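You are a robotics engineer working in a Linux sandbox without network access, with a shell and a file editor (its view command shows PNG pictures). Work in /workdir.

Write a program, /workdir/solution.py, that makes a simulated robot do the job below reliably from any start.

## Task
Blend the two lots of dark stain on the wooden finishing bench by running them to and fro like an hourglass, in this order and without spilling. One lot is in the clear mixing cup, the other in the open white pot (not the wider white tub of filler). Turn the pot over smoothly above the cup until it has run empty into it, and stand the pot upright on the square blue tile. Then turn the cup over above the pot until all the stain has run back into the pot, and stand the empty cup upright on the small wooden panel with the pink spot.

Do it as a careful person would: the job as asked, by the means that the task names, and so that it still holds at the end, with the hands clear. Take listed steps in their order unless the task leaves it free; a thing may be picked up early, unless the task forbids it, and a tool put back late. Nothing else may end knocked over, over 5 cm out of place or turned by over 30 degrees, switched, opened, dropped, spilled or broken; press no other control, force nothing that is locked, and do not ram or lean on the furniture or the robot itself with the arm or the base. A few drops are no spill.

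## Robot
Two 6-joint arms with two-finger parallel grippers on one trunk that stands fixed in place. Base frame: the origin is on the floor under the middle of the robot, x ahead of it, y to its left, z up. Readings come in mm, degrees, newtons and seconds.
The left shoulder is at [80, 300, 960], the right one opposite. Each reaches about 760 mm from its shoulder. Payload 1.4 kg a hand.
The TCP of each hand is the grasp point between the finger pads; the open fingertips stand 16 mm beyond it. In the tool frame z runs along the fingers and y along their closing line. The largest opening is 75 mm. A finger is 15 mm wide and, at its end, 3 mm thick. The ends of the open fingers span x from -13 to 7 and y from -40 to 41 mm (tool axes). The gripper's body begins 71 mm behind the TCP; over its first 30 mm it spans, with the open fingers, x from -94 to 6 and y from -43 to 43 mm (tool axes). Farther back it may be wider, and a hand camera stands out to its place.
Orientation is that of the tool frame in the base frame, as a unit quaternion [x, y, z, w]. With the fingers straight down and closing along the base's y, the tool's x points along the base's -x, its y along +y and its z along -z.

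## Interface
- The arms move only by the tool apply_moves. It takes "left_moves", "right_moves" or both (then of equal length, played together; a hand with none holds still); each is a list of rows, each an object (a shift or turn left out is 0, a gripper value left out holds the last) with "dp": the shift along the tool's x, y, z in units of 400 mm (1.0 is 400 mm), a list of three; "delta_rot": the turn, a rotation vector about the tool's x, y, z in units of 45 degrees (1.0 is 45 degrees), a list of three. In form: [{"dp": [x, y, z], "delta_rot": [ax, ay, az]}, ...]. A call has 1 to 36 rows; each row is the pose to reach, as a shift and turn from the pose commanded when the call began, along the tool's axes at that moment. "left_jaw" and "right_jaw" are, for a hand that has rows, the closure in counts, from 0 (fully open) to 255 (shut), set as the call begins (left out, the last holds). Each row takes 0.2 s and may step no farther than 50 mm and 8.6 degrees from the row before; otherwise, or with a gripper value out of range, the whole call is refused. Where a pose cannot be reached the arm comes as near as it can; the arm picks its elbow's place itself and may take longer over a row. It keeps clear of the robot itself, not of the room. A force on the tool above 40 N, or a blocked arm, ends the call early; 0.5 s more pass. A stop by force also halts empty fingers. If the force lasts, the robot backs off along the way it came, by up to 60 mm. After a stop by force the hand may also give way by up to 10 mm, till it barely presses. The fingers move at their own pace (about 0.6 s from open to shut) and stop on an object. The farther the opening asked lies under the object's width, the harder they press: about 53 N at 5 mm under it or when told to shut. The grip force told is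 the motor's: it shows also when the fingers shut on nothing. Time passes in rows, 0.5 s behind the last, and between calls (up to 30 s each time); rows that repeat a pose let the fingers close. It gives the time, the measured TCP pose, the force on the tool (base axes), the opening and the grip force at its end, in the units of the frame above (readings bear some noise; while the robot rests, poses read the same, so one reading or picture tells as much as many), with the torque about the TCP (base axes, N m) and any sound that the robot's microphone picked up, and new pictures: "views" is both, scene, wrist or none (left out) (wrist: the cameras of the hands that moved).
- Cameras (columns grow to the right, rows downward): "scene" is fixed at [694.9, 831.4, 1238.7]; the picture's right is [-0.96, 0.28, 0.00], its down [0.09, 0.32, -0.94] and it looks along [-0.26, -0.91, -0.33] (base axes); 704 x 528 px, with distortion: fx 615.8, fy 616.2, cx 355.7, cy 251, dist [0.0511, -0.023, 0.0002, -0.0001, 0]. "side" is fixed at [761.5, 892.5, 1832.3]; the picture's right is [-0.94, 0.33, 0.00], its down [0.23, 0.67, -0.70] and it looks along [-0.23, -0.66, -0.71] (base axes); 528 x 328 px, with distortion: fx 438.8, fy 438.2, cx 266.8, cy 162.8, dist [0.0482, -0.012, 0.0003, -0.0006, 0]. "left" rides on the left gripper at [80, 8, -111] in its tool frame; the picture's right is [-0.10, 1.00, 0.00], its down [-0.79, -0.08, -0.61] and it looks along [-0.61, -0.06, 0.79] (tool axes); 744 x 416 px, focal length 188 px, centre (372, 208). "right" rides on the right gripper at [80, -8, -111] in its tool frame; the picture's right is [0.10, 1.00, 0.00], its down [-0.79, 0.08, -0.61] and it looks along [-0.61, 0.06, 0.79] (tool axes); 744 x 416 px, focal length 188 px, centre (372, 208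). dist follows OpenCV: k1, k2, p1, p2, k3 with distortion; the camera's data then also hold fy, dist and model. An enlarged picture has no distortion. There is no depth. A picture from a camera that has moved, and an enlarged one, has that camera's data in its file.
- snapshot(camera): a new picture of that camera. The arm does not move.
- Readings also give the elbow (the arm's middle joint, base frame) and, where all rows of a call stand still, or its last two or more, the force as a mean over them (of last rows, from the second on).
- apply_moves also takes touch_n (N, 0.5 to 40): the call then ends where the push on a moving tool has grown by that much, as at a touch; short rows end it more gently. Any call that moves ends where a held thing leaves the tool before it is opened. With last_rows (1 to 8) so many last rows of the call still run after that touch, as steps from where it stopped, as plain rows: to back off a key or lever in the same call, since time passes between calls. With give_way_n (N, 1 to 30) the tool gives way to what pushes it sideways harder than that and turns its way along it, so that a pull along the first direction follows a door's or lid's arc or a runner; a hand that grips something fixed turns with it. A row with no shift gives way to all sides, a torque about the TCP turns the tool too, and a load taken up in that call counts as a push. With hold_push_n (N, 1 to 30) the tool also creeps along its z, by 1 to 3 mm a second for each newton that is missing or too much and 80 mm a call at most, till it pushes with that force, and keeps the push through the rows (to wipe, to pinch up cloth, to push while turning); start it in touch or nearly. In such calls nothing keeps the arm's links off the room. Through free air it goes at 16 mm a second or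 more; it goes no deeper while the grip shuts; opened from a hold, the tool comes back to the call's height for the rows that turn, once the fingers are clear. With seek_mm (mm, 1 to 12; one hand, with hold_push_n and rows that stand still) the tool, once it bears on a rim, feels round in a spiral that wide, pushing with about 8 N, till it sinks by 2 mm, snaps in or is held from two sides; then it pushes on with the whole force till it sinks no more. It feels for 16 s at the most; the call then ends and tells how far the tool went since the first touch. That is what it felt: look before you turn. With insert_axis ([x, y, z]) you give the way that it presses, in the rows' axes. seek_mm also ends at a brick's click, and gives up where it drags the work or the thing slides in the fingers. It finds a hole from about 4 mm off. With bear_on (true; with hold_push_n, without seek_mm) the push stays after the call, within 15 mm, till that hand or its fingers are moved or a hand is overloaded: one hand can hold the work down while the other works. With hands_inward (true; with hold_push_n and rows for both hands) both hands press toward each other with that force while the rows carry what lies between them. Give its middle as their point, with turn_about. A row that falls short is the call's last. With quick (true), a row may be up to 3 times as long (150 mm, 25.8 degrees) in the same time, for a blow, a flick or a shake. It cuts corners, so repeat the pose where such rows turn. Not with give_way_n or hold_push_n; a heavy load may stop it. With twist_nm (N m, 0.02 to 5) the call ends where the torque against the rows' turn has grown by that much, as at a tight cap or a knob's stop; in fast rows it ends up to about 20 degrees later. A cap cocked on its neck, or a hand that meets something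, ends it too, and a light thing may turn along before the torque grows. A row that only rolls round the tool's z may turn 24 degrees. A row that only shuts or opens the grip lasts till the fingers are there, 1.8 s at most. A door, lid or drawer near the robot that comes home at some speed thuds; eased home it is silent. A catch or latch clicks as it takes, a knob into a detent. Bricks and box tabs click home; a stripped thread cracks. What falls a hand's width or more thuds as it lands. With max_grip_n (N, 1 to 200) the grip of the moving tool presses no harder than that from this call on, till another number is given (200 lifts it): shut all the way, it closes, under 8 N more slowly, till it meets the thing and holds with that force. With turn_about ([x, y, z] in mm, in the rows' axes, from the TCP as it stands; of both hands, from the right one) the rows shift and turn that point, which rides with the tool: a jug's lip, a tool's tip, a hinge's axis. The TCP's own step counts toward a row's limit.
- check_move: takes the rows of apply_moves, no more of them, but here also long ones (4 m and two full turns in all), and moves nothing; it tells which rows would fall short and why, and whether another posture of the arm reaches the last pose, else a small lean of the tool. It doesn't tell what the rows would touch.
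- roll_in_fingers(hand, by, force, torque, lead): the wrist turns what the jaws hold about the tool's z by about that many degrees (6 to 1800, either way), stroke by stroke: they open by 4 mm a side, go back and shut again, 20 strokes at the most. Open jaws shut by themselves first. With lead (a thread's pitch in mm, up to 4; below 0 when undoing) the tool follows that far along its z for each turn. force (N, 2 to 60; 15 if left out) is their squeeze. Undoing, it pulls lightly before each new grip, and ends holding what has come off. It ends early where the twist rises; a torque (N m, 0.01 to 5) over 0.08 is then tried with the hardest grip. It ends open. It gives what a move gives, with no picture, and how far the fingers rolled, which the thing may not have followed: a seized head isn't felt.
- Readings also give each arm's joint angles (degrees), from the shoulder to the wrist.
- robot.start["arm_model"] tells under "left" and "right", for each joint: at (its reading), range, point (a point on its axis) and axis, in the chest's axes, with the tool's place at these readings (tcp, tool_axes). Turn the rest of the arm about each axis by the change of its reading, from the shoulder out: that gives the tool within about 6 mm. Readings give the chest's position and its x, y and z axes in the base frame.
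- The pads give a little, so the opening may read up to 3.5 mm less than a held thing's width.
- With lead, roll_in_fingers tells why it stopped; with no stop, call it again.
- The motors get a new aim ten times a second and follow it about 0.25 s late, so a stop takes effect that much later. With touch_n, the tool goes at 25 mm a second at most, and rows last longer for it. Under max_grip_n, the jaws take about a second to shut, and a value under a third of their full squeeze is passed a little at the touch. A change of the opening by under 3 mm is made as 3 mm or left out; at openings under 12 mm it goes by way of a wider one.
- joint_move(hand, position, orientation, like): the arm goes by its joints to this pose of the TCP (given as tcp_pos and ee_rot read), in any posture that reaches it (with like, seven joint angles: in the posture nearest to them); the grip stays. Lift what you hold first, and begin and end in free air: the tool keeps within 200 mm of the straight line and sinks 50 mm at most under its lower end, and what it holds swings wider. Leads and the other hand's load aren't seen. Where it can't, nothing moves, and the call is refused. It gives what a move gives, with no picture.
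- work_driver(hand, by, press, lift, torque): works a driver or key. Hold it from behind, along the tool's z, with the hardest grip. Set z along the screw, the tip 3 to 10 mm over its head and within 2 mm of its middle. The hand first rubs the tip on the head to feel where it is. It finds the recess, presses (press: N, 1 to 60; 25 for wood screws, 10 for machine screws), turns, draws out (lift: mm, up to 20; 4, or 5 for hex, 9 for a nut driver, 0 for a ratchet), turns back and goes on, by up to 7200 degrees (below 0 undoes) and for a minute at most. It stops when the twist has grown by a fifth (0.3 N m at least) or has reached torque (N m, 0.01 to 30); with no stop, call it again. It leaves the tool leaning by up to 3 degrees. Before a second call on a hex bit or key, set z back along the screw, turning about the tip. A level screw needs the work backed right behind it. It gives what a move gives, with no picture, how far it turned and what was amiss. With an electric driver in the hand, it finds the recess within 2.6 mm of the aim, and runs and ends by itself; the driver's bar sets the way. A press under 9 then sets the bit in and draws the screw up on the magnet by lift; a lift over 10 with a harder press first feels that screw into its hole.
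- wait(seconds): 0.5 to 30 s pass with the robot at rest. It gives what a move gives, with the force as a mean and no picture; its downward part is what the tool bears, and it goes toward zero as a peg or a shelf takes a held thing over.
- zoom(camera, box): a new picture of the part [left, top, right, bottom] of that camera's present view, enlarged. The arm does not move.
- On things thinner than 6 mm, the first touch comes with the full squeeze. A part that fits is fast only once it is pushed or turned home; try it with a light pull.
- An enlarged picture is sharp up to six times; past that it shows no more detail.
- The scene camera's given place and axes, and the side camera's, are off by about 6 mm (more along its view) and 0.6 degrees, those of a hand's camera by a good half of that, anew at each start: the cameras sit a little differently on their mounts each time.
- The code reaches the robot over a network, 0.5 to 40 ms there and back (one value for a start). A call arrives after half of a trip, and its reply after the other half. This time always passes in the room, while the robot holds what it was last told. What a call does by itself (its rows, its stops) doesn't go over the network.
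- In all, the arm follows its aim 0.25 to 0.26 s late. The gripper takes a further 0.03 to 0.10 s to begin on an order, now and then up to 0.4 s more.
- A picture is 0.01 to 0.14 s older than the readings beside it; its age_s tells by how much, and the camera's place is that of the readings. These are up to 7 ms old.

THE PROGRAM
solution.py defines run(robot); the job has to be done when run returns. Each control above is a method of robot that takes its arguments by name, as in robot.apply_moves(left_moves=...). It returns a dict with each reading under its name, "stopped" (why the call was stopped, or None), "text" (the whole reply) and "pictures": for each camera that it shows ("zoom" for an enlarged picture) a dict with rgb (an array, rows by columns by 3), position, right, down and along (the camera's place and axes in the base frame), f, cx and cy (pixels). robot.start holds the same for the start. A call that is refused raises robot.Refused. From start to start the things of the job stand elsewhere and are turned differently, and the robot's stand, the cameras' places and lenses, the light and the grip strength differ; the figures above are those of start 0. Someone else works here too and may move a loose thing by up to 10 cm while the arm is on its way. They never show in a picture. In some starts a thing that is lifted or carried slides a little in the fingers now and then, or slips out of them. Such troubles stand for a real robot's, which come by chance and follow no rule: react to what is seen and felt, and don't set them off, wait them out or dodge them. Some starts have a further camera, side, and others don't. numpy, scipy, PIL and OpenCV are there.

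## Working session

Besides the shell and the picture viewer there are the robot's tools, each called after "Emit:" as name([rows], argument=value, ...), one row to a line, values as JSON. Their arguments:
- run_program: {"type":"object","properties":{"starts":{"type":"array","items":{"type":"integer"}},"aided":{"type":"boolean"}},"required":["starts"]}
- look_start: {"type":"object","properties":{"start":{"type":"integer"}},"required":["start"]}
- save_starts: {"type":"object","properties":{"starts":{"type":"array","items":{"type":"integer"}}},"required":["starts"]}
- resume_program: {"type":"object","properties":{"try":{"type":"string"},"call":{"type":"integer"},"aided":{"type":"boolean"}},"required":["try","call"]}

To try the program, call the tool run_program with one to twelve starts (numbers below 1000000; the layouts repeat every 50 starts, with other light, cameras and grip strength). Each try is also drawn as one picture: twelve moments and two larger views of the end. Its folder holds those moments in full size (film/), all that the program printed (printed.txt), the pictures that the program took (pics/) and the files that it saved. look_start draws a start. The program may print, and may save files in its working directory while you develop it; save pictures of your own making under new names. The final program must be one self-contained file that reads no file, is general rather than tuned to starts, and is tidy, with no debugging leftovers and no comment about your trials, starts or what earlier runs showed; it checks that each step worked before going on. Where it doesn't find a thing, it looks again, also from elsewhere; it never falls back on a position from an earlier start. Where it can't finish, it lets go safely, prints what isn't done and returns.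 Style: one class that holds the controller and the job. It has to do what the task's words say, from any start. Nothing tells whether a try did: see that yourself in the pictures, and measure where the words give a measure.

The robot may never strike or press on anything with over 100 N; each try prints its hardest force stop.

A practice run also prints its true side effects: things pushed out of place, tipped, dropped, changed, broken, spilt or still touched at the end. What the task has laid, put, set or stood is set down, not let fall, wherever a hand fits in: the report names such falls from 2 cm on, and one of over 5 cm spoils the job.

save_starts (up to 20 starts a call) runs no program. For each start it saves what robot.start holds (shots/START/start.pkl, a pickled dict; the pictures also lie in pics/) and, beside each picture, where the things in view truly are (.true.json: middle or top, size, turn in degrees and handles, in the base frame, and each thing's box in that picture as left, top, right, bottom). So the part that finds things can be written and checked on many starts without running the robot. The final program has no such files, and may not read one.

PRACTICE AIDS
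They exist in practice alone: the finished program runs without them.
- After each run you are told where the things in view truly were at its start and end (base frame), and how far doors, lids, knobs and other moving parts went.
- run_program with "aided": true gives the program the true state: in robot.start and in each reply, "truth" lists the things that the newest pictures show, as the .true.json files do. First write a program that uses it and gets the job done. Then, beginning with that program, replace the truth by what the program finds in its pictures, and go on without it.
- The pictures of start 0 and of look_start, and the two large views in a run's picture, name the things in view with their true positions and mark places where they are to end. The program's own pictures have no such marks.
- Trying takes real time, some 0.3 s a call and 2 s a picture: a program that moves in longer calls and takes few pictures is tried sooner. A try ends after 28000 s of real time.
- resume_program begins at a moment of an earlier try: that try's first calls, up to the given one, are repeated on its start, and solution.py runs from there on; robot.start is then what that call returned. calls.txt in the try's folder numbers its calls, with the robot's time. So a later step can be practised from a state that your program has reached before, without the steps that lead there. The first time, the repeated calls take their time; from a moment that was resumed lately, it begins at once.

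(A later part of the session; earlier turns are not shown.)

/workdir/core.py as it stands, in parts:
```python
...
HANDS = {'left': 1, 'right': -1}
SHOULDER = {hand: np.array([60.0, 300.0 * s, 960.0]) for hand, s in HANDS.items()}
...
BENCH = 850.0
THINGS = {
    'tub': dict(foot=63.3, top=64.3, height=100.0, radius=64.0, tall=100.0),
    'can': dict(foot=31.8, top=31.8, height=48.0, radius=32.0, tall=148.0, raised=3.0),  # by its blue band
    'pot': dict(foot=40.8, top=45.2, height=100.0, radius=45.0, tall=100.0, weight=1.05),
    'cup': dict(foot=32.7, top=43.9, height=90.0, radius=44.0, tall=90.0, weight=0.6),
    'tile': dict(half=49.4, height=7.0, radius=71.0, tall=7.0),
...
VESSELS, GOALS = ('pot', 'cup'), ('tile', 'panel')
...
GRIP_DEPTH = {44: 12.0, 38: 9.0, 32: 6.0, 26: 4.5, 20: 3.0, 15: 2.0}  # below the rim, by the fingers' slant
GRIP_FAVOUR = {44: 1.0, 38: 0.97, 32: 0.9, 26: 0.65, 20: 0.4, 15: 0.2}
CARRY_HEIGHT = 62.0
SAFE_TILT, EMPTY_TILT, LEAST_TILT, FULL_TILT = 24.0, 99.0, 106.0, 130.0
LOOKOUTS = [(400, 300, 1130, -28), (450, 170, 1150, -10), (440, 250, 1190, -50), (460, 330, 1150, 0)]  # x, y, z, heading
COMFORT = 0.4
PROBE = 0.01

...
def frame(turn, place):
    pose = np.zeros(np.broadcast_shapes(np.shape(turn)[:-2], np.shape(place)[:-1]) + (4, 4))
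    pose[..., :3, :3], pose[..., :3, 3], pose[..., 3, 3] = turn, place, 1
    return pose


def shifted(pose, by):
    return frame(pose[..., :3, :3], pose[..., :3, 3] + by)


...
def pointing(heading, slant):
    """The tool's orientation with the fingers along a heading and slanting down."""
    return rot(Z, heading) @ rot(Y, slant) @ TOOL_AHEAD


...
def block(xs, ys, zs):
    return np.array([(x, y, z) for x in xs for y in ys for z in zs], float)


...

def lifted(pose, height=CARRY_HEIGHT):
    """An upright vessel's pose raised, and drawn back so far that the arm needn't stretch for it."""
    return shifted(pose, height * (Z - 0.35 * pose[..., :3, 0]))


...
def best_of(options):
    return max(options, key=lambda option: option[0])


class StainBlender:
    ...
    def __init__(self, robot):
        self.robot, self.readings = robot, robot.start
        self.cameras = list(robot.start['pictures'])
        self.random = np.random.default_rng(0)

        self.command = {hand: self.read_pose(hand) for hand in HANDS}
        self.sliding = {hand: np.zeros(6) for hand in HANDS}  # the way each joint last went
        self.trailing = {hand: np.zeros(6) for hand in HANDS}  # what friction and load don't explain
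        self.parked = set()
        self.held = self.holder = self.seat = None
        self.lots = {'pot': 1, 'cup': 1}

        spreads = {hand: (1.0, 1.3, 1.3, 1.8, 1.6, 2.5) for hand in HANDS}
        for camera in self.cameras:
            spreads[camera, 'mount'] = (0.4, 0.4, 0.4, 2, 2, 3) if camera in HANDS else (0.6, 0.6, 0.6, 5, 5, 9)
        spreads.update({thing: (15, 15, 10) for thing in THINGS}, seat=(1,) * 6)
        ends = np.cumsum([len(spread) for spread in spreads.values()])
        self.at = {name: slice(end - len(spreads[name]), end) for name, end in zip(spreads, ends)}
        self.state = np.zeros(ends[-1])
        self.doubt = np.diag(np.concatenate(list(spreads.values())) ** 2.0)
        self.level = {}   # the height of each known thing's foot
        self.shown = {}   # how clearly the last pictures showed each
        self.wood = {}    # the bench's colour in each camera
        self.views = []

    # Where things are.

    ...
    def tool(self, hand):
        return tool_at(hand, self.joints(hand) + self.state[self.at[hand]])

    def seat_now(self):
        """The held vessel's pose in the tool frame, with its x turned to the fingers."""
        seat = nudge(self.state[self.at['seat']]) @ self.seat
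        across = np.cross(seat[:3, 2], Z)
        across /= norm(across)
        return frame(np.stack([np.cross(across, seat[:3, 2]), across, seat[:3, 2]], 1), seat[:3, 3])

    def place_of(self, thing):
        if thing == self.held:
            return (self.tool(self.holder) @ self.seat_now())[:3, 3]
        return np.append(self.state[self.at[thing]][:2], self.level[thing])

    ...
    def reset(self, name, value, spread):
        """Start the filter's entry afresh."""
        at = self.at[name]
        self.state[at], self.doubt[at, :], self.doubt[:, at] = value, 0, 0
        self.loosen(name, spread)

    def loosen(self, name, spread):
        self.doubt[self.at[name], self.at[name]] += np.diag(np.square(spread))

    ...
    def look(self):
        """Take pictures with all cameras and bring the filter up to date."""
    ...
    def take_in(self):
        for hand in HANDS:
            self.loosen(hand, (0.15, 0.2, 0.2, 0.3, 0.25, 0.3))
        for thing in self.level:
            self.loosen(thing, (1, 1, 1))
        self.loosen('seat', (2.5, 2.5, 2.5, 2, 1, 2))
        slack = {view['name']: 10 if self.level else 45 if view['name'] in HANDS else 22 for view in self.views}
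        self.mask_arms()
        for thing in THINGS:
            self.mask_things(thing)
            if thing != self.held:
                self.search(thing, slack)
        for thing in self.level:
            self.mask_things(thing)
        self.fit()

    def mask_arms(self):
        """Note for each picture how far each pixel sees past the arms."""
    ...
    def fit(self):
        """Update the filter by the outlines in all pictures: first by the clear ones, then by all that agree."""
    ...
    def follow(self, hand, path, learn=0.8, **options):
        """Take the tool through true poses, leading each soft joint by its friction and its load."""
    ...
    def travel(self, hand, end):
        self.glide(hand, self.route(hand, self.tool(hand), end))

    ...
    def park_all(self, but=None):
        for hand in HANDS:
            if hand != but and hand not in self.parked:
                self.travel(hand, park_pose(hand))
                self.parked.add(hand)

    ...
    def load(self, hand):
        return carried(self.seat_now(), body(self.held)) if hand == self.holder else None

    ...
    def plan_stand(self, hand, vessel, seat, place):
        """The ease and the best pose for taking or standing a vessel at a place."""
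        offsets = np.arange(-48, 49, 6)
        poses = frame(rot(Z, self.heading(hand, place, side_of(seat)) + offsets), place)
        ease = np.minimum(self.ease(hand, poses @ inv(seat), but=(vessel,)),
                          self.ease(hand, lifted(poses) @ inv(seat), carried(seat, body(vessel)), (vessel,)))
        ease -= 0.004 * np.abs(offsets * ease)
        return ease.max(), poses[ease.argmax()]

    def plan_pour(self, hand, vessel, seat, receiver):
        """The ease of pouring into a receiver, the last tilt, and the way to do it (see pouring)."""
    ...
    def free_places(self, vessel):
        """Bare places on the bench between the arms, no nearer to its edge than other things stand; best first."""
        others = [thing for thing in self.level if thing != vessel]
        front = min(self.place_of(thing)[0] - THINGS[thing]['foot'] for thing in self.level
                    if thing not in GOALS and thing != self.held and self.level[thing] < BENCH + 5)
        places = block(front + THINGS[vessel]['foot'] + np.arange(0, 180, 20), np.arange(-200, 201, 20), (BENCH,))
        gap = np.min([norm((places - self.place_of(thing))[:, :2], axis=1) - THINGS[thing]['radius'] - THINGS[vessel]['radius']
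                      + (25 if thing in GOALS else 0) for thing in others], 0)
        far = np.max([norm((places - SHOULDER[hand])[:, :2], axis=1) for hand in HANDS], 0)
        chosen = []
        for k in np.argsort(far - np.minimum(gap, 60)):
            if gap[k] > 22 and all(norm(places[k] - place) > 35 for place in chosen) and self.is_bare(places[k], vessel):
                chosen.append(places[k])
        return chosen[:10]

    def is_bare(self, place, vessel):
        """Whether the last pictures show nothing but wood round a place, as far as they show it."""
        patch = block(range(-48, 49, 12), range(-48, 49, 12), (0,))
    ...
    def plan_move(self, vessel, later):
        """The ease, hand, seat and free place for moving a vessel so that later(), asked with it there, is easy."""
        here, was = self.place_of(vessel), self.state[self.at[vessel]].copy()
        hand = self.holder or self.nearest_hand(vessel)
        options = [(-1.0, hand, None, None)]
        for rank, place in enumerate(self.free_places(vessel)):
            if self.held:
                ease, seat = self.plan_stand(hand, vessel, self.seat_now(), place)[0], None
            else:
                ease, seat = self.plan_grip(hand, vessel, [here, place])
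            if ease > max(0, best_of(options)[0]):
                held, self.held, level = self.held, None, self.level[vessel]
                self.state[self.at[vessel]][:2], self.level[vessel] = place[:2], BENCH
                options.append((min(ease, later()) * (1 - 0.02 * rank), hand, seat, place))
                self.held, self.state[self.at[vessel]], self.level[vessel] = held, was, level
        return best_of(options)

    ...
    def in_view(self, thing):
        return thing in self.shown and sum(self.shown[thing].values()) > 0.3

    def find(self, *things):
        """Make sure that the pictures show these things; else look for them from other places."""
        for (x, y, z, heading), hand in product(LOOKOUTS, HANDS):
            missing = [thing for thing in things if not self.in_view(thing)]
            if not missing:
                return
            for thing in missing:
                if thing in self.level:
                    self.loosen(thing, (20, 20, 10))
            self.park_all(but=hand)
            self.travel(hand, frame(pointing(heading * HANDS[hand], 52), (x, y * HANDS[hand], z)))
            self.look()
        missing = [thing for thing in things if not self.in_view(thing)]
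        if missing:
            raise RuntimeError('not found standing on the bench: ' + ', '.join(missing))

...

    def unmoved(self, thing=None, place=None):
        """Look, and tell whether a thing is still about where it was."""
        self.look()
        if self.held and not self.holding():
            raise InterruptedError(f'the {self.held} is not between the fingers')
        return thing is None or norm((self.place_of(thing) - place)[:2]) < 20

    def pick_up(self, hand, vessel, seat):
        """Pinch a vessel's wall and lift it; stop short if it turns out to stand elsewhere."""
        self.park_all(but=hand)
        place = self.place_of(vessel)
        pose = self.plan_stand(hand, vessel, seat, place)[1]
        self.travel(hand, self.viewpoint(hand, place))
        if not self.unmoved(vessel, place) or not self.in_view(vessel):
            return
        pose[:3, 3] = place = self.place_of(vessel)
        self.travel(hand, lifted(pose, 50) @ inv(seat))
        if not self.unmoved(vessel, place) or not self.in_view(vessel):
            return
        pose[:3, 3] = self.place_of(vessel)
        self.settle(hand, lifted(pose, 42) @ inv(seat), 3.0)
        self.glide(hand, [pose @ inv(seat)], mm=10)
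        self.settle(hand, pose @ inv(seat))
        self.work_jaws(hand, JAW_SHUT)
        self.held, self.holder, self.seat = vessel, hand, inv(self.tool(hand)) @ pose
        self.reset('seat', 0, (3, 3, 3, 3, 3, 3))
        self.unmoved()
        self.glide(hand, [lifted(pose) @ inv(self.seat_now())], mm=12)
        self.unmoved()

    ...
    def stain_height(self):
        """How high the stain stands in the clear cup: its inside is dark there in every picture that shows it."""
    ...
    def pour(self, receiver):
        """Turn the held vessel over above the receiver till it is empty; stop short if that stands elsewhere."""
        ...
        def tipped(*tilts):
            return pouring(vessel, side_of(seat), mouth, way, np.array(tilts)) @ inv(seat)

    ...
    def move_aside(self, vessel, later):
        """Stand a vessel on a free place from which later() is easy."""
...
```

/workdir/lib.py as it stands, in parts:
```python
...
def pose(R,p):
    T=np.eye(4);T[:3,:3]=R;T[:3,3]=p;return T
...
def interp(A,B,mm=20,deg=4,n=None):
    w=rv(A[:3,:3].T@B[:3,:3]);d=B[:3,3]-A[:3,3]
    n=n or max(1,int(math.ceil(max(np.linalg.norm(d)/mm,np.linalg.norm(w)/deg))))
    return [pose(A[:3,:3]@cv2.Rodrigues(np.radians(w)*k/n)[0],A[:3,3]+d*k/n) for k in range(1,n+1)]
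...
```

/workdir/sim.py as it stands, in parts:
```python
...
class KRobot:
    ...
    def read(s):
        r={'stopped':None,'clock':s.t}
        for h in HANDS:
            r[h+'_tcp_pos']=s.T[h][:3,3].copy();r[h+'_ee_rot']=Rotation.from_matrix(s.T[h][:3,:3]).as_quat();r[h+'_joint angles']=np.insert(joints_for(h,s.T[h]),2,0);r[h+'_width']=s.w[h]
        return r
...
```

```bash
cd /workdir && sed -n 860,1400p core.py
```

```text
        self.look()

    def set_down(self, goal=None, place=None):
        """Stand the held vessel on a goal or a place of the bench; stop short if that has to be planned anew."""
        hand, vessel = self.holder, self.held
        place = self.top_of(goal) if goal else place
        pose = self.plan_stand(hand, vessel, self.seat_now(), place)[1]
        self.travel(hand, lifted(pose) @ inv(self.seat_now()))
        for height in (14, 6):
            if not self.unmoved(goal, place) or self.ease(hand, pose @ inv(self.seat_now())) <= 0:
                return self.glide(hand, [shifted(self.tool(hand), (height < 14) * 40 * Z)])
            pose[:3, 3] = place = self.top_of(goal) if goal else place
            self.glide(hand, [shifted(pose, height * Z) @ inv(self.seat_now())], mm=12)
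            self.settle(hand, shifted(pose, height * Z) @ inv(self.seat_now()))
        for depth in range(0, 25, 4):
            self.follow(hand, [shifted(pose, (over - depth) * Z) @ inv(self.seat_now()) for over in (2, 0, 0)], learn=0)
            if self.place_of(vessel)[2] > place[2] - depth + 3.5:
                break
        self.let_go()

    def stain_height(self):
        """How high the stain stands in the clear cup: its inside is dark there in every picture that shows it."""
        points, poses = block((-10, 0, 10), (-10, 0, 10), range(6, 90, 4)), self.poses(self.state[None])
        dark, seen = np.ones(len(points), bool), np.zeros(len(points), bool)
        for view in self.views:
            if view['name'] in self.wood:
                ahead = carried(inv(poses[view['name']][0]) @ poses['cup'][0], points)
                where = pixels(view, ahead)
                in_sight = (ahead[:, 2] > 40) & (sample(view['free']['cup'], where) > norm(ahead, axis=1) - 20)
                dark &= ~in_sight | (sample(view['colours'], where)[:, 1] < self.wood[view['name']][1] - 0.6)
                seen |= in_sight
        return 90 * (dark & seen).mean()

    def pour(self, receiver):
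        """Turn the held vessel over above the receiver till it is empty; stop short if that stands elsewhere."""
        hand, vessel, mouth, seat = self.holder, self.held, self.top_of(receiver), self.seat_now()
        _, last_tilt, way = self.plan_pour(hand, vessel, seat, receiver)

        def tipped(*tilts):
            return pouring(vessel, side_of(seat), mouth, way, np.array(tilts)) @ inv(seat)

        self.travel(hand, tipped(0)[0])
        for tilt in (0, SAFE_TILT):
            self.follow(hand, tipped(*np.arange(0, tilt, 3), tilt, tilt))
            if not self.unmoved(receiver, mouth) or not self.in_view(receiver):
                self.follow(hand, tipped(*np.arange(tilt, 0, -3), 0))
                return
            mouth, seat = self.top_of(receiver), self.seat_now()
            self.settle(hand, tipped(tilt)[0], 3.0)
        while self.ease(hand, tipped(last_tilt))[0] < -0.3 and last_tilt > 100:
            last_tilt -= 1
        pace = np.cumsum(np.minimum(1, np.minimum(np.arange(1, 37), np.arange(36, 0, -1)) / 3))
        self.follow(hand, tipped(*SAFE_TILT + (last_tilt - SAFE_TILT) * pace / pace[-1]), learn=0)
        self.readings = self.robot.wait(seconds=3)
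        self.unmoved()
        if (self.tool(hand) @ self.seat_now())[2, 2] < math.cos(math.radians(EMPTY_TILT)):
            self.lots[receiver], self.lots[vessel] = 2, 0
        self.follow(hand, tipped(*np.arange(last_tilt, 0, -4.5), 0, 0))

    # The job.

    def move_aside(self, vessel, later):
        """Stand a vessel on a free place from which later() is easy."""
        ease, hand, seat, place = self.plan_move(vessel, later)
        if ease <= 0:
            raise RuntimeError(f'the {vessel} can be brought to no place from where the job goes on')
        if not self.held:
            self.pick_up(hand, vessel, seat)
        if self.held:
            self.set_down(place=place)

    def empty_into(self, vessel, receiver):
        """Take one step toward pouring a vessel into the other."""
        hand = self.nearest_hand('tile')

        def stands():
            return [self.place_of(vessel)] + [self.top_of('tile')] * (vessel == 'pot')

        def taking():
            return self.plan_grip(hand, vessel, stands())[0]

        def whole():
            return self.plan_grip(hand, vessel, stands(), receiver)[0]

        def filling():
            return max(self.plan_pour(hand, vessel, seat_for(vessel, side, 32), receiver)[0] for side in (1, -1))

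        if self.held:
            if self.in_view(receiver) and self.plan_pour(self.holder, vessel, self.seat_now(), receiver)[0] > 0:
                return self.pour(receiver)
            return self.move_aside(vessel, taking)
        self.find(vessel, receiver)
        ease, seat = self.plan_grip(hand, vessel, stands(), receiver)
        if ease < COMFORT:
            moves = [(vessel, whole)]
            if receiver == 'cup':
                moves += [(receiver, whole), (receiver, filling), (vessel, taking)]
            for thing, later in moves:
                if later() < COMFORT and self.plan_move(thing, later)[0] > 1.3 * max(later(), 0) + 0.05:
                    return self.move_aside(thing, later)
        if ease <= 0:
            raise RuntimeError(f'the {vessel} cannot be taken and poured from where the things stand')
        self.pick_up(hand, vessel, seat)

    def stand_on(self, vessel, goal):
        """Take one step toward standing a vessel on its goal."""
        hand = self.nearest_hand(goal)

        def plan():
            return self.plan_grip(hand, vessel, [self.place_of(vessel), self.top_of(goal)])

        if self.held:
            ease = self.plan_stand(self.holder, vessel, self.seat_now(), self.top_of(goal))[0]
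            if self.in_view(goal) and ease > (0 if hand == self.holder else 0.3):
                return self.set_down(goal)
        else:
            self.find(vessel)
            if not self.stands_on(vessel, goal, 70):
                self.find(goal)
            ease, seat = plan()
            if ease > 0:
                return self.pick_up(hand, vessel, seat)
        self.move_aside(vessel, lambda: plan()[0])

    def stands_on(self, vessel, goal, within=16):
        return (vessel != self.held and vessel in self.level and goal in self.level
                and norm((self.place_of(vessel) - self.place_of(goal))[:2]) < within)

    def steps_left(self):
        """What is still to do, in its order: each as its words, its method and the things that it is about."""
        steps = [('pour the pot into the cup', self.lots['cup'] == 1, self.empty_into, 'pot', 'cup'),
                 ('stand the pot on the tile', not self.stands_on('pot', 'tile'), self.stand_on, 'pot', 'tile'),
                 ('pour the cup into the pot', self.lots['pot'] < 2, self.empty_into, 'cup', 'pot'),
                 ('stand the cup on the panel', not self.stands_on('cup', 'panel'), self.stand_on, 'cup', 'panel')]
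        return [(words, step, things) for words, due, step, *things in steps if due]

    def advance(self):
        """Take the next step of the job; False if the pictures show it all done."""
        steps = self.steps_left()
        if steps:
            _, step, things = steps[0]
            if self.held in (None, things[0]):
                step(*things)
            else:
                self.move_aside(self.held, lambda: 1.0)
        elif len(self.parked) < len(HANDS):
            self.park_all()
            self.look()
            self.find(*VESSELS)
        else:
            return False
        return True

    def recover(self):
        """After a move that ended early: give up a vessel that has left the fingers, and look."""
        if self.held and not self.holding():
            self.let_go(spread=25)
        else:
            self.look()

    def give_up(self):
        """Stand a held vessel on the bench and take the hands away, as far as that can be done."""
        try:
            if self.held and self.holding():
                self.move_aside(self.held, lambda: 1.0)
            elif self.held:
                self.let_go()
            self.park_all()
        except (RuntimeError, InterruptedError, self.robot.Refused) as trouble:
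            print('The hands could not be cleared:', trouble)

    def run(self):
        try:
            self.raise_hands()
            self.look()
            self.find(*VESSELS, *GOALS)
            interrupted = False
            for _ in range(40):
                try:
                    if interrupted:
                        self.recover()
                    interrupted = False
                    if not self.advance():
                        return print('The stain is blended; the pot stands on the tile and the cup on the panel.')
                except InterruptedError as trouble:
                    print('Interrupted:', trouble)
                    interrupted = True
            raise RuntimeError('too many attempts have failed')
        except (RuntimeError, InterruptedError, self.robot.Refused) as trouble:
            print('Stopped:', trouble)
            self.give_up()
            print('Not done:', '; '.join(words for words, _, _ in self.steps_left()) or 'the last check')


def run(robot):
    StainBlender(robot).run()
```

```bash
cd /workdir && cat dev.py && cat sim.py && cat sm.py && ls runs | tail -40
```

```text
# logging subclass for development runs
import sys,pickle,time,os,copy,traceback
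sys.path.insert(0,'/workdir')
from dv import *
KEEP=('sliding','trailing','parked','state','doubt','level','held','holder','seat','lots','wood','shown','readings','command')
class Tap:
    def __init__(s,robot): s.r=robot;s.start=robot.start;s.Refused=robot.Refused;s.n=0;s.truth={};s.note(robot.start);s.log=[]
    def note(s,r):
        for t in r.get('truth') or []: s.truth[t['name']]=t
    def __getattr__(s,name):
        f=getattr(s.r,name)
        def g(**k):
            r=f(**k);s.n+=1;s.note(r)
            if r.get('stopped'): print('  call',s.n,name,'STOPPED',r['stopped'],'|',r['text'][:300].replace('\n',' '))
            snd=[l for l in r.get('text','').split('\n') if 'sound' in l.lower() or 'heard' in l.lower()]
            if snd: print('  call',s.n,snd)
            if name!='snapshot': s.log.append((s.n,name,k,{a:b for a,b in r.items() if a not in('pictures','truth')}))
            return r
        return g
class Dev(StainBlender):
    nl=0
    def say(s,*a): print('[%d %.0fs]'%(s.robot.n,s.readings['clock']),*a,flush=True)
    def take_in(s):
        s.nl+=1
        pre={k:copy.deepcopy(getattr(s,k)) for k in KEEP if k!='readings'};pre['readings']={a:b for a,b in s.readings.items() if a not in('pictures','truth')}
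        views=[{k:(cv2.imencode('.png',v,[cv2.IMWRITE_PNG_COMPRESSION,1])[1] if k=='rgb' else v) for k,v in w.items() if k not in('colours','free')} for w in s.views]
        t=time.process_time();super().take_in();t=time.process_time()-t
        pickle.dump((pre,views,copy.deepcopy(s.robot.truth),s.robot.n),open('look%02d.pkl'%s.nl,'wb'))
        cv2.imwrite('look%02d.jpg'%s.nl,overlay(s))
        s.say('look',s.nl,report(s,s.robot.truth),'st%.0f'%(s.stain_height() if 'cup' in s.level else -1))
    def pick_up(s,h,v,seat):
        s.say('PICK',h,v,'side',side_of(seat),'slant',round(math.degrees(math.asin(-seat[2,2]))),'at',s.place_of(v));return super().pick_up(h,v,seat)
    def set_down(s,goal=None,place=None):
        s.say('SET',goal,place);return super().set_down(goal,place)
    def pour(s,r):
        s.say('POUR',r,s.plan_pour(s.holder,s.held,s.seat_now(),r));return super().pour(r)
    def let_go(s,**k):
        s.say('letgo',s.place_of(s.held));return super().let_go(**k)
def main(robot,cls=Dev):
    out=sys.stdout;sys.stdout=open('log.txt','w');tap=Tap(robot);b=cls(tap)
    try: b.run()
    except Exception: traceback.print_exc(file=sys.stdout)
    finally:
        pickle.dump(tap.log,open('calls.pkl','wb'));sys.stdout.close();sys.stdout=out
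        L=open('log.txt').read().strip().split('\n');print(''.join(l[:150]+'\n' for l in L if not l.startswith(('[','X ')) and not l.startswith('  ')or 'STOPPED' in l),end='')
# kinematic fake robot for planner tests
from dv import *
import io,contextlib
LAY=pickle.load(open('/workdir/layouts.pkl','rb'))
class KRobot:
    Refused=KeyError
    def __init__(s):
        s.T={h:frame(pointing(0,90),(397,300*k,885)) for h,k in HANDS.items()};s.w={h:75 for h in HANDS};s.t=0;s.start=s.read();s.start['pictures']={}
    def read(s):
        r={'stopped':None,'clock':s.t}
        for h in HANDS:
            r[h+'_tcp_pos']=s.T[h][:3,3].copy();r[h+'_ee_rot']=Rotation.from_matrix(s.T[h][:3,:3]).as_quat();r[h+'_joint angles']=np.insert(joints_for(h,s.T[h]),2,0);r[h+'_width']=s.w[h]
        return r
    def wait(s,seconds): s.t+=seconds;return s.read()
    def apply_moves(s,**k):
        for h in HANDS:
            if h+'_jaw' in k: s.w[h]=6 if k[h+'_jaw']>250 else 37
            if h+'_moves' in k:
                A=s.T[h];s.t+=.5
                for m in k[h+'_moves']:
                    T=A@nudge(np.r_[np.array(m['delta_rot'])*45,np.array(m['dp'])*400]);q=joints_for(h,T);s.t+=.2
                    assert np.abs(tool_at(h,q)-T).max()<.1
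                    s.T[h]=T
        return s.read()
class K(StainBlender):
    def __init__(s,robot,lay):
        super().__init__(robot);s.ev=[]
        for k,p in lay.items(): s.reset(k,[*p,0],(1,1,1));s.level[k]=BENCH+THINGS[k].get('raised',0)
    def look(s): s.shown={k:{'a':1} for k in s.level}
    def find(s,*a): pass
    def stain_in_cup(s): return s.lots['cup']*.2
    def sag(s,h,q): return 0
    def pick_up(s,h,v,seat):
        s.ev.append('%s:%s%+d/%d(%.1f)'%(h[0].upper(),v,side_of(seat),round(math.degrees(math.asin(-seat[2,2]))),s.plan_stand(h,v,seat,s.place_of(v))[0]));return super().pick_up(h,v,seat)
    def set_down(s,goal=None,place=None):
        e=s.plan_stand(s.holder,s.held,s.seat_now(),s.top_of(goal) if goal else place)[0]
        s.ev.append('>%s(%.1f)'%(goal or '%d,%d'%tuple(place[:2]),e));return super().set_down(goal,place)
    def pour(s,r):
        e,t,w=s.plan_pour(s.holder,s.held,s.seat_now(),r)[:3];s.ev.append('pour%d%s(%.1f)'%(t,'^'*int(w[3]>0),e));return super().pour(r)
core.FRICTION*=0
def layout(i):
    T={t['name']:t for t in LAY[i]};return {k:np.array(T[n]['centre'][:2]) for k,n in NAME.items()}
if __name__=='__main__':
  for i in (map(int,sys.argv[1:]) if sys.argv[1:] else range(50)):
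    r=KRobot();b=K(r,layout(i));t=time.time()
    o=io.StringIO()
    with contextlib.redirect_stdout(o): b.run()
    res='' if 'blended' in o.getvalue() else 'FAIL '+o.getvalue().replace('\n',' ')
    print(i,'%.0fs/%.0fs'%(time.time()-t,r.t),' '.join(b.ev),res,flush=True)
# short summary of runs: python3 sm.py runs/012*
import sys,re
for d in sys.argv[1:]:
    out=[]
    for l in open(d+'/log.txt'):
        m=re.search(r'PICK (.)\w* (\w+) side (-?1) slant (\d+)',l)
        if m: out.append('\n   %s %s %s/%s'%m.groups())
        m=re.search(r'\*\w+ .*? t(\d+)\S* w([\d.]+) seat\[(.*?)\]',l)
        if m:
            v=[int(x) for x in m[3].split()];t='w%s(%d,%d)'%(m[2],round(sum(x*x for x in v[:3])**.5),round(sum(x*x for x in v[3:])**.5))
            if int(m[1])>60: t+=' T'+m[1]
            if not out or out[-1]!=t: out.append(t)
        for w in ('POUR','letgo','STOPPED','Traceback'):
            if w in l: out.append(w)
        if l.startswith(('Stopped','Not done','Interrupted')): out.append('\n   !! '+l.strip()[:110])
    print(d[5:],' '.join(out))
009_start11
009_start14
009_start16
009_start19
009_start2
009_start24
009_start26
009_start27
009_start29
009_start6
009_start9
010_start3
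011_start0
011_start1
011_start10
011_start11
011_start12
011_start13
011_start2
011_start4
011_start5
011_start6
011_start7
011_start8
012_start1
012_start11
012_start12
012_start2
012_start5
012_start9
013_start0
013_start11
013_start21
013_start3
013_start6
013_start7
014_start0
014_start11
014_start3
014_start7
```

```bash
cd /workdir && cat runs/012_start9/log.txt | cut -c1-220 | head -150
```

```text
[7 8s] look 1 pot [12 -5] 3/6/6/6 | cup [12 -5] 6/7/7/5 | tile [12 -5] 7/6/1/6 | panel [13 -4] 7/1/0/3 st18
[7 8s] PICK right pot side -1 slant 26 at [689.1 -27.2 850. ]
[13 16s] look 2 pot [17 -4] 3/7/8/7 | cup [17 -4] 6/9/7/5 | tile [17 -3] 8/6/1/7 | panel [16 -4] 6/1/0/3 st21
[19 20s] look 3 pot [16 -3] 3/3/8/6 | cup [16 -3] 6/2/7/5 | tile [17 -2] 8/0/1/3 | panel [15 -3] 6/3/0/3 st21
[29 30s] look 4 *pot [16 -3 -1] t1/1 w5.7 seat[0 -1 1 -2 -1 0] 2/4/6/5 | cup [15 -4] 6/1/7/5 | tile [17 -2] 7/0/1/3 | panel [15 -3] 7/-2/0/3 st21
[35 34s] look 5 *pot [15 -3 -2] t0/1 w5.6 seat[1 -1 1 -2 -1 0] 4/6/5/4 | cup [15 -4] 6/2/7/5 | tile [17 -2] 8/0/1/3 | panel [15 -3] 7/2/0/3 st21
[35 34s] POUR cup (np.float64(0.5646138554072971), np.float64(110.0), array([ 33.4, -14. ,  50. ,   0. ]))
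[42 41s] look 6 *pot [15 -3 -3] t1/1 w5.6 seat[0 -1 1 -2 -1 1] 4/7/6/2 | cup [15 -3] 7/2/7/4 | tile [17 -1] 5/0/4/7 | panel [15 -2] 6/0/0/4 st21
[49 46s] look 7 *pot [14 -3 -2] t25/24 w5.6 seat[0 -1 1 -1 -1 1] 3/8/5/3 | cup [15 -3] 7/5/7/5 | tile [16 -1] 8/0/3/7 | panel [14 -2] 6/0/0/3 st21
[58 61s] look 8 *pot [14 -1 -2] t109/109 w5.4 seat[1 0 2 -1 0 1] 0/4/6/7 | cup [14 -4] 1/1/7/3 | tile [17 -1] 0/0/4/7 | panel [14 -2] 6/0/0/3 st42
[59 68s] SET tile None
[65 74s] look 9 *pot [15 -4 -5] t1/1 w5.4 seat[1 -1 2 -1 0 2] 3/5/5/5 | cup [15 -3] 7/0/7/5 | tile [15 -1] 8/1/4/5 | panel [14 -2] 6/0/0/3 st43
[73 80s] look 10 *pot [17 -4 -4] t2/1 w5.4 seat[0 -1 2 0 -1 2] 4/5/5/6 | cup [15 -3] 7/0/7/5 | tile [15 -1] 5/0/3/4 | panel [15 -1] 6/0/0/3 st43
[80 89s] letgo [ 650.3 -205.2  851.6]
[88 96s] look 11 pot [16 -3] 4/8/4/7 | cup [16 -2] 7/7/7/5 | tile [16 -1] 3/6/2/3 | panel [14 -1] 7/0/0/4 st40
[88 96s] PICK right cup side 1 slant 15 at [593.8 102.6 850. ]
[94 106s] look 12 pot [16 -2] 4/2/4/7 | cup [16 -2] 7/8/7/5 | tile [16 -1] 3/0/2/3 | panel [14 -1] 7/6/0/3 st44
[100 110s] look 13 pot [16 -2] 0/0/4/7 | cup [16 -2] 7/3/7/4 | tile [16 -1] 2/0/2/3 | panel [15 -1] 6/4/0/3 st40
[109 118s] look 14 pot [17 -2] 0/0/4/7 | *cup [16 -2 2] t5/4 w5.3 seat[1 -4 -3 -2 -1 0] 5/6/7/4 | tile [16 -1] 0/0/2/3 | panel [15 -1] 7/-1/0/3 st21
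[115 122s] look 15 pot [17 -2] 1/0/3/7 | *cup [15 -1 0] t2/1 w5.3 seat[0 -2 -3 -1 -1 1] 6/5/7/2 | tile [16 0] 2/0/3/3 | panel [15 -1] 7/5/0/3 st23
[115 122s] POUR pot (np.float64(0.2598650872079738), np.float64(106.0), array([-16.7, -14. ,   9.5,  15. ]))
[122 133s] look 16 pot [16 -2] 4/0/4/3 | *cup [14 3 1] t2/3 w5.3 seat[-1 -3 -3 0 -1 2] 3/5/6/5 | tile [15 1] 3/0/4/2 | panel [14 -1] 7/0/0/3 st27
[129 138s] look 17 pot [16 -2] 3/1/4/3 | *cup [14 -2 2] t23/24 w5.3 seat[0 -4 -4 -1 0 1] 3/5/5/5 | tile [15 1] 3/0/4/1 | panel [14 -1] 7/0/0/3 st18
[137 152s] look 18 pot [16 0] 4/9/5/5 | *cup [16 0 0] t109/109 w5.1 seat[0 -4 -3 -1 0 1] -1/4/0/1 | tile [16 0] 4/3/4/3 | panel [15 0] 7/0/0/3 st0
[138 159s] SET None [625.5   0.  850. ]
[144 167s] look 19 pot [16 -1] 1/0/2/6 | *cup [15 1 -1] t1/1 w5.0 seat[0 -4 -3 0 -1 1] 3/6/4/2 | tile [15 0] 3/0/2/3 | panel [14 0] 6/5/0/3 st0
[151 172s] look 20 pot [16 -1] 1/0/2/7 | *cup [15 0 -1] t1/0 w5.0 seat[0 -4 -3 1 -1 1] 4/6/5/1 | tile [15 0] 1/0/1/3 | panel [14 0] 6/-1/0/4 st0
[157 179s] letgo [628.9   1.2 856. ]
[165 186s] look 21 pot [16 -1] 4/7/3/7 | cup [15 -1] 5/7/5/2 | tile [15 0] 3/2/1/3 | panel [14 -1] 7/6/0/4 st0
[165 186s] PICK left cup side -1 slant 38 at [629.2   2.  850. ]
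[172 194s] look 22 pot [15 0] 6/7/4/7 | cup [14 0] 6/6/5/2 | tile [15 1] 3/5/1/3 | panel [13 0] 5/3/0/3 st0
[178 198s] look 23 pot [15 0] 5/7/3/6 | cup [14 0] 6/6/5/1 | tile [15 2] 5/5/1/3 | panel [13 0] 0/3/0/3 st0
[193 212s] look 24 pot [14 1] 4/7/2/6 | *cup [13 3 -1] t3/2 w5.9 seat[6 -3 8 -7 -2 10] 5/5/6/1 | tile [14 3] 5/5/1/3 | panel [13 1] 0/1/0/3 st0
[199 217s] look 25 pot [14 1] 5/7/2/6 | *cup [13 1 -1] t3/4 w5.9 seat[7 0 8 -7 -2 11] 6/6/4/2 | tile [14 3] 5/5/2/3 | panel [12 1] 0/3/0/4 st0
[199 217s] SET panel None
[205 224s] look 26 pot [13 2] 3/7/2/6 | *cup [11 9 3] t2/1 w5.9 seat[7 -1 9 -7 -2 11] 6/3/7/-2 | tile [13 3] 2/5/1/3 | panel [11 2] -2/5/0/4 st0
[212 229s] look 27 pot [13 2] 0/7/1/7 | *cup [9 2 0] t3/1 w5.8 seat[8 1 8 -7 -2 11] 5/6/4/1 | tile [13 3] -1/5/0/3 | panel [10 3] 4/0/0/0 st0
[216 234s] letgo [695.9 292.1 870.1]
[224 240s] look 28 pot [13 2] 4/6/5/7 | cup [10 5] 4/6/4/-2 | tile [12 3] 2/5/4/3 | panel [9 3] 0/0/0/0 st0
[230 245s] look 29 pot [13 2] 4/6/5/7 | cup [10 4] 5/6/4/0 | tile [12 3] 2/5/4/3 | panel [9 3] 0/0/0/0 st0
The stain is blended; the pot stands on the tile and the cup on the panel.
```

```bash
cd /workdir && cp core.py core_v2.py && cat dv.py && for d in runs/012_start*; do echo $d; grep -E "look|POUR|letgo|PICK" $d/log.txt | sed -E 's/.*(POUR|letgo|PICK).*/\1/; s/.*look [0-9]+ (\*?)pot.*\| (\*?)cup.* st(-?[0-9]+)/\1_\2\3/' | tr '\n' ' '; echo; done
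```

```text
# offline helpers
import sys,pickle,glob,time,json
sys.path.insert(0,'/workdir')
from core import *
import core
np.set_printoptions(precision=1,suppress=True,linewidth=190)
NAME={'pot':'stain pot','cup':'mixing cup','tub':'filler tub','can':'spray can','panel':'filled panel','tile':'wall tile'}
class Fake:
    def __init__(s,r,pics): s.start=dict(r,pictures=pics);s.r=r;s.p=pics
    def wait(s,seconds): return s.r
    def snapshot(s,camera): return {'pictures':{camera:s.p[camera]}}
def overlay(b,size=(744,420)):
    poses=b.poses(b.state[None]);ims=[]
    for v in b.views:
        im=v['rgb'][...,::-1].copy();m=v['past arms']<9000;im[m]=(im[m]*.7+(50,0,0)).astype(np.uint8)
        for t in b.level:
            _,w,n,sc,vis=contour(v,t,inv(poses[v['name']])@poses[t],12)
            for p,ok in zip(w[0],vis[0]):
                if np.abs(p).max()<3000: cv2.circle(im,(int(p[0]*16),int(p[1]*16)),12,(0,255,0) if ok else (0,0,255),-1,cv2.LINE_AA,4)
        ims.append(im)
    ims=[i for v,i in sorted(zip([v['name'] for v in b.views],ims),key=lambda a:a[0])]
    out=np.zeros((416+528,744*2,3),np.uint8)
    for k,im in enumerate(ims):
        im=im[:528,:744];out[416*(k//2):416*(k//2)+im.shape[0],744*(k%2):744*(k%2)+im.shape[1]]=im
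    return out
def report(s,T):
    out=[]
    for k in ('pot','cup','tile','panel'):
        if k not in s.level: out.append(k+' NONE');continue
        t=T.get(NAME[k]);sh='/'.join('%d'%round(10*s.shown[k][c]) for c in sorted(s.shown[k]))
        if k==s.held:
            P=s.tool(s.holder)@s.seat_now();c=(P@(0,0,THINGS[k]['height']/2,1))[:3];tilt=math.degrees(math.acos(P[2,2]))
            out.append('*%s %s t%.0f%s w%.1f seat%s %s'%(k,(c-t['centre']).round().astype(int) if t else c.round(),tilt,'/%d'%t['tilt'] if t else '',s.readings[s.holder+'_width'],s.state[s.at['seat']].round().astype(int),sh))
        else: out.append('%s %s%s %s'%(k,(s.place_of(k)[:2]-(t['centre'][:2] if t else 0)).round().astype(int),' T%d'%t['tilt'] if t and t['tilt'] else '',sh))
    return ' | '.join(out).replace('[ ','[').replace('  ',' ')
def load_look(f,cls=None):
    pre,views,T,n=pickle.load(open(f,'rb'))
    for v in views: v['rgb']=cv2.imdecode(v['rgb'],1);v['colours']=colours(v['rgb']);v['free']={}
    b=(cls or StainBlender)(Fake(pre['readings'],{v['name']:v for v in views}))
    for k,v in pre.items(): setattr(b,k,v)
    b.views=views
    return b,T
runs/012_start1
_20 PICK _22 _22 _*18 _*17 _*19 _*21 letgo _22 PICK _22 _23 *_18 *_22 POUR *_23 *_22 *_53 *_44 *_44 letgo _45 PICK _44 _43 _*18 _*17 POUR _*18 _*31 _*0 _*0 _*0 letgo _0 PICK _0 _0 _*0 _*0 _*0 _*0 letgo _0 _0 
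runs/012_start11
_7 PICK _7 _6 _*6 _*0 _*6 _*13 letgo _21 PICK _20 _0 *_0 *_2 POUR *_20 *_20 *_42 *_38 *_37 letgo _41 PICK _42 _38 _*15 _*14 POUR _*18 _*1 _*0 _*0 _*0 letgo _0 PICK _0 _0 _*0 _*0 _*0 _*0 letgo _0 _0 
runs/012_start12
_24 PICK _26 _26 _*19 _*17 _*16 _*23 _*26 POUR _*18 POUR _*2 _*19 _*0 _*0 _*0 letgo _0 PICK _0 _0 *_0 *_0 *_0 *_0 letgo _0 _0 
runs/012_start2
_19 PICK _20 _20 *_21 *_20 *_25 *_31 letgo _21 PICK _24 _19 *_14 *_19 POUR *_26 *_26 *_47 *_29 *_28 letgo _43 PICK _45 _45 _*35 _*32 _*39 _*41 letgo _44 PICK _48 _46 _*31 _*30 POUR _*34 _*40 _*0 _*0 _*0 letgo _0 PICK _0 _0 _*0 _*0 _*0 _*0 letgo _0 _0 
runs/012_start5
_19 PICK _22 _22 _*13 _*19 _*16 _*21 letgo _22 PICK _25 _22 *_9 *_22 POUR *_29 *_30 *_49 *_41 *_36 letgo _44 PICK _50 _46 _*22 _*40 POUR _*0 _*11 _*0 _*0 _*0 letgo _0 PICK _0 _0 _*0 _*0 _*0 _*0 letgo _0 _0 
runs/012_start9
_18 PICK _21 _21 *_21 *_21 POUR *_21 *_21 *_42 *_43 *_43 letgo _40 PICK _44 _40 _*21 _*23 POUR _*27 _*18 _*0 _*0 _*0 letgo _0 PICK _0 _0 _*0 _*0 _*0 _*0 letgo _0 _0 
```

```bash
cd /workdir && python3 - <<'E'
import pickle,numpy as np
L=pickle.load(open('layouts.pkl','rb'))
print(type(L),len(L))
for t in L[0]: print({k:t[k] for k in t if k not in('box',)})
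E
```

```text
<class 'list'> 50
{'name': 'stain pot', 'centre': [540.0, -26.0, 900.0], 'size': [90.0, 88.0, 100.0], 'yaw': -125.0, 'tilt': 0, 'foot_top_z': [850.0, 950.0]}
{'name': 'mixing cup', 'centre': [542.0, 119.0, 895.0], 'size': [88.0, 86.0, 90.0], 'yaw': 115.0, 'tilt': 0, 'foot_top_z': [850.0, 940.0]}
{'name': 'wall tile', 'centre': [586.0, -201.0, 853.0], 'size': [100.0, 100.0, 7.0], 'yaw': -155.0, 'tilt': 0, 'foot_top_z': [850.0, 857.0]}
{'name': 'filled panel', 'centre': [561.0, 290.0, 859.0], 'size': [160.0, 110.0, 18.0], 'yaw': -90.0, 'tilt': 0, 'foot_top_z': [850.0, 868.0]}
{'name': 'spray can', 'centre': [560.0, -330.0, 933.0], 'size': [64.0, 64.0, 166.0], 'yaw': 90.0, 'tilt': 0, 'foot_top_z': [850.0, 1016.0]}
{'name': 'filler tub', 'centre': [521.0, 450.0, 900.0], 'size': [128.0, 128.0, 100.0], 'yaw': -90.0, 'tilt': 0, 'foot_top_z': [850.0, 950.0]}
{'name': 'painted slat', 'centre': [681.0, 410.0, 860.0], 'size': [180.0, 60.0, 20.0], 'yaw': -90.0, 'tilt': 0, 'foot_top_z': [850.0, 870.0]}
{'name': 'wax tin', 'centre': [741.0, 190.0, 864.0], 'size': [104.0, 104.0, 28.0], 'yaw': -90.0, 'tilt': 0, 'foot_top_z': [850.0, 878.0]}
{'name': 'painted slat', 'centre': [771.0, 410.0, 860.0], 'size': [180.0, 60.0, 20.0], 'yaw': -90.0, 'tilt': 0, 'foot_top_z': [850.0, 870.0]}
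{'name': 'primer dish', 'centre': [761.0, -110.0, 873.0], 'size': [120.0, 117.0, 46.0], 'yaw': -180.0, 'tilt': 0, 'foot_top_z': [850.0, 896.0]}
{'name': 'oil dish', 'centre': [761.0, 50.0, 873.0], 'size': [120.0, 117.0, 46.0], 'yaw': -180.0, 'tilt': 0, 'foot_top_z': [850.0, 896.0]}
{'name': 'paint brush', 'centre': [840.0, -290.0, 858.0], 'size': [220.0, 51.0, 17.0], 'yaw': 0.0, 'tilt': 0, 'foot_top_z': [850.0, 867.0], 'handles': [[776.0, -290.0, 858.0]]}
```

```bash
cd /workdir && python3 - <<'E'
s=open('core.py').read()
def rep(a,b,n=1):
    global s
    assert s.count(a)==n,(s.count(a),a)
    s=s.replace(a,b)
rep("26: 0.65, 20: 0.4, 15: 0.2}","26: 0.75, 20: 0.45, 15: 0.2}")
rep("COMFORT = 0.4\n","COMFORT = 0.35\n")
rep('''def lifted(pose, height=CARRY_HEIGHT):
    """An upright vessel's pose raised, and drawn back so far that the arm needn't stretch for it."""
    return shifted(pose, height * (Z - 0.35 * pose[..., :3, 0]))
''','''def lifted(hand, pose, height=CARRY_HEIGHT):
    """An upright vessel's pose raised; far out it is also drawn back, so that the arm needn't stretch for it."""
    out = norm((pose[..., :3, 3] - SHOULDER[hand])[..., :2], axis=-1, keepdims=True)
    return shifted(pose, height * (Z - np.interp(out, (570, 640), (0, 0.35)) * pose[..., :3, 0]))
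''')
rep("lifted(poses)","lifted(hand, poses)")
rep("lifted(pose, 50)","lifted(hand, pose, 50)")
rep("lifted(pose, 42)","lifted(hand, pose, 42)")
rep("lifted(pose) @","lifted(hand, pose) @",2)
# free places
rep('''        """Bare places on the bench between the arms, no nearer to its edge than other things stand; best first."""
        others = [thing for thing in self.level if thing != vessel]
        front = min(self.place_of(thing)[0] - THINGS[thing]['foot'] for thing in self.level
                    if thing not in GOALS and thing != self.held and self.level[thing] < BENCH + 5)
        places = block(front + THINGS[vessel]['foot'] + np.arange(0, 180, 20), np.arange(-200, 201, 20), (BENCH,))
        gap = np.min([norm((places - self.place_of(thing))[:, :2], axis=1) - THINGS[thing]['radius'] - THINGS[vessel]['radius']
                      + (25 if thing in GOALS else 0) for thing in others], 0)
        far = np.max([norm((places - SHOULDER[hand])[:, :2], axis=1) for hand in HANDS], 0)
        chosen = []
        for k in np.argsort(far - np.minimum(gap, 60)):
            if gap[k] > 22 and all(norm(places[k] - place) > 35 for place in chosen) and self.is_bare(places[k], vessel):
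                chosen.append(places[k])
        return chosen[:10]

    def is_bare(self, place, vessel):
''','''        """Bare places on the bench between the arms, each with its favour, which is less near the bench's edge."""
        front = self.front + THINGS[vessel]['foot']
        places = block(front + np.arange(0, 180, 20), np.arange(-200, 201, 20), (BENCH,))
        gap = np.min([norm((places - self.place_of(thing))[:, :2], axis=1) - THINGS[thing]['radius']
                      + (25 if thing in GOALS else 0) for thing in self.level if thing != vessel], 0)
        gap -= THINGS[vessel]['radius']
        far = np.max([norm((places - SHOULDER[hand])[:, :2], axis=1) for hand in HANDS], 0)
        favour = np.interp(places[:, 0] - front, (0, 40), (0.6, 1))
        chosen = []
        for k in np.argsort(far - np.minimum(gap, 60) - 100 * favour):
            if gap[k] > 22 and all(norm(places[k] - place) > 35 for place, _ in chosen) and self.is_bare(places[k]):
                chosen.append((places[k], favour[k] - 0.015 * len(chosen)))
        return chosen[:12]

    def is_bare(self, place):
''')
rep("for rank, place in enumerate(self.free_places(vessel)):","for place, favour in self.free_places(vessel):")
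rep("if ease > max(0, best_of(options)[0]):","if ease * favour > max(0, best_of(options)[0]):")
rep("options.append((min(ease, later()) * (1 - 0.02 * rank), hand, seat, place))","options.append((min(ease, later()) * favour, hand, seat, place))")
rep('''        self.views = []

    # Where things are.''','''        self.front = math.inf  # how far toward the robot the bench is known to reach
        self.views = []

    # Where things are.''')
rep('''        self.fit()

    def mask_arms''','''        self.fit()

    def mask_arms''')
rep('''            self.find(*VESSELS, *GOALS)
            interrupted''','''            self.find(*VESSELS, *GOALS)
            self.front = min(self.place_of(thing)[0] - THINGS[thing]['foot'] for thing in self.level
                             if thing not in GOALS)
            interrupted''')
# find
rep('''            for thing in missing:
                if thing in self.level:
                    self.loosen(thing, (20, 20, 10))
            self.park_all(but=hand)
            self.travel(hand, frame(pointing(heading * HANDS[hand], 52), (x, y * HANDS[hand], z)))
            self.look()
''','''            self.park_all(but=hand)
            self.travel(hand, frame(pointing(heading * HANDS[hand], 52), (x, y * HANDS[hand], z)))
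            for thing in missing:
                self.level.pop(thing, None)
            self.look()
''')
# firm grip
rep('''        self.held = self.holder = self.seat = None
''','''        self.held = self.holder = self.seat = self.pinch = None
''')
rep('''    def unmoved(self, thing=None''','''    def firm(self):
        """Whether the grip will bear a pour; the fingers close in as the curved wall slides out of them."""
        return self.readings[self.holder + '_width'] > min(3.2, self.pinch - 1.0)

    def unmoved(self, thing=None''')
rep('''        self.reset('seat', 0, (3, 3, 3, 3, 3, 3))
''','''        self.pinch = self.readings[hand + '_width']
        self.reset('seat', 0, (3, 3, 3, 3, 3, 3))
''')
rep("if not self.unmoved(receiver, mouth) or not self.in_view(receiver):","if not (self.unmoved(receiver, mouth) and self.in_view(receiver) and self.firm()):")
rep('''        pace = np.cumsum(''','''        before = self.stain_height()
        pace = np.cumsum(''')
rep('''        if (self.tool(hand) @ self.seat_now())[2, 2] < math.cos(math.radians(EMPTY_TILT)):
            self.lots[receiver], self.lots[vessel] = 2, 0
        self.follow(hand, tipped(*np.arange(last_tilt, 0, -4.5), 0, 0))
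''','''        turned_over = (self.tool(hand) @ self.seat_now())[2, 2] < math.cos(math.radians(EMPTY_TILT))
        risen = self.stain_height() > before + 5
        self.follow(hand, tipped(*np.arange(last_tilt, 0, -4.5), 0, 0))
        self.unmoved()
        seen = risen or self.stain_height() > before + 5 if receiver == 'cup' else self.stain_height() < 5
        if turned_over and (seen or vessel in self.drained):
            self.lots[receiver], self.lots[vessel] = 2, 0
        elif turned_over:
            self.drained.add(vessel)
''')
rep('''        self.lots = {'pot': 1, 'cup': 1}
''','''        self.lots = {'pot': 1, 'cup': 1}
        self.drained = set()  # vessels that were turned over once without the pictures confirming the pour
''')
rep('''            if self.in_view(receiver) and self.plan_pour(self.holder, vessel, self.seat_now(), receiver)[0] > 0:
                return self.pour(receiver)
            return self.move_aside(vessel, taking)
''','''            if self.firm() and self.plan_pour(self.holder, vessel, self.seat_now(), receiver)[0] > 0:
                self.pour(receiver)
                if self.in_view(receiver) or not self.lots[vessel]:
                    return
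            return self.move_aside(vessel, taking)
''')
rep("if self.in_view(goal) and ease > (0 if hand == self.holder else 0.3):","if ease > (0 if hand == self.holder else 0.3):")
open('core.py','w').write(s)
E
python3 - <<'E'
import pickle,numpy as np
L=pickle.load(open('/workdir/layouts.pkl','rb'))
F={'stain pot':40.8,'mixing cup':32.7,'spray can':31.8,'filler tub':63.3}
for i,l in enumerate(L):
    T={t['name']:t for t in l}
    print(i,round(min(T[n]['centre'][0]-f for n,f in F.items() if n in T)),[n for n in F if n not in T],end=' | ')
E
```

```text
0 458 [] | 1 497 [] | 2 547 [] | 3 497 [] | 4 528 [] | 5 528 [] | 6 497 [] | 7 452 [] | 8 497 [] | 9 545 [] | 10 478 [] | 11 487 [] | 12 547 [] | 13 497 [] | 14 486 [] | 15 497 [] | 16 547 [] | 17 497 [] | 18 453 [] | 19 529 [] | 20 497 [] | 21 497 [] | 22 497 [] | 23 472 [] | 24 547 [] | 25 524 [] | 26 547 [] | 27 497 [] | 28 548 [] | 29 571 [] | 30 506 [] | 31 497 [] | 32 463 [] | 33 518 [] | 34 527 [] | 35 497 [] | 36 512 [] | 37 497 [] | 38 497 [] | 39 497 [] | 40 497 [] | 41 497 [] | 42 497 [] | 43 468 [] | 44 463 [] | 45 457 [] | 46 497 [] | 47 460 [] | 48 547 [] | 49 497 [] | 
```

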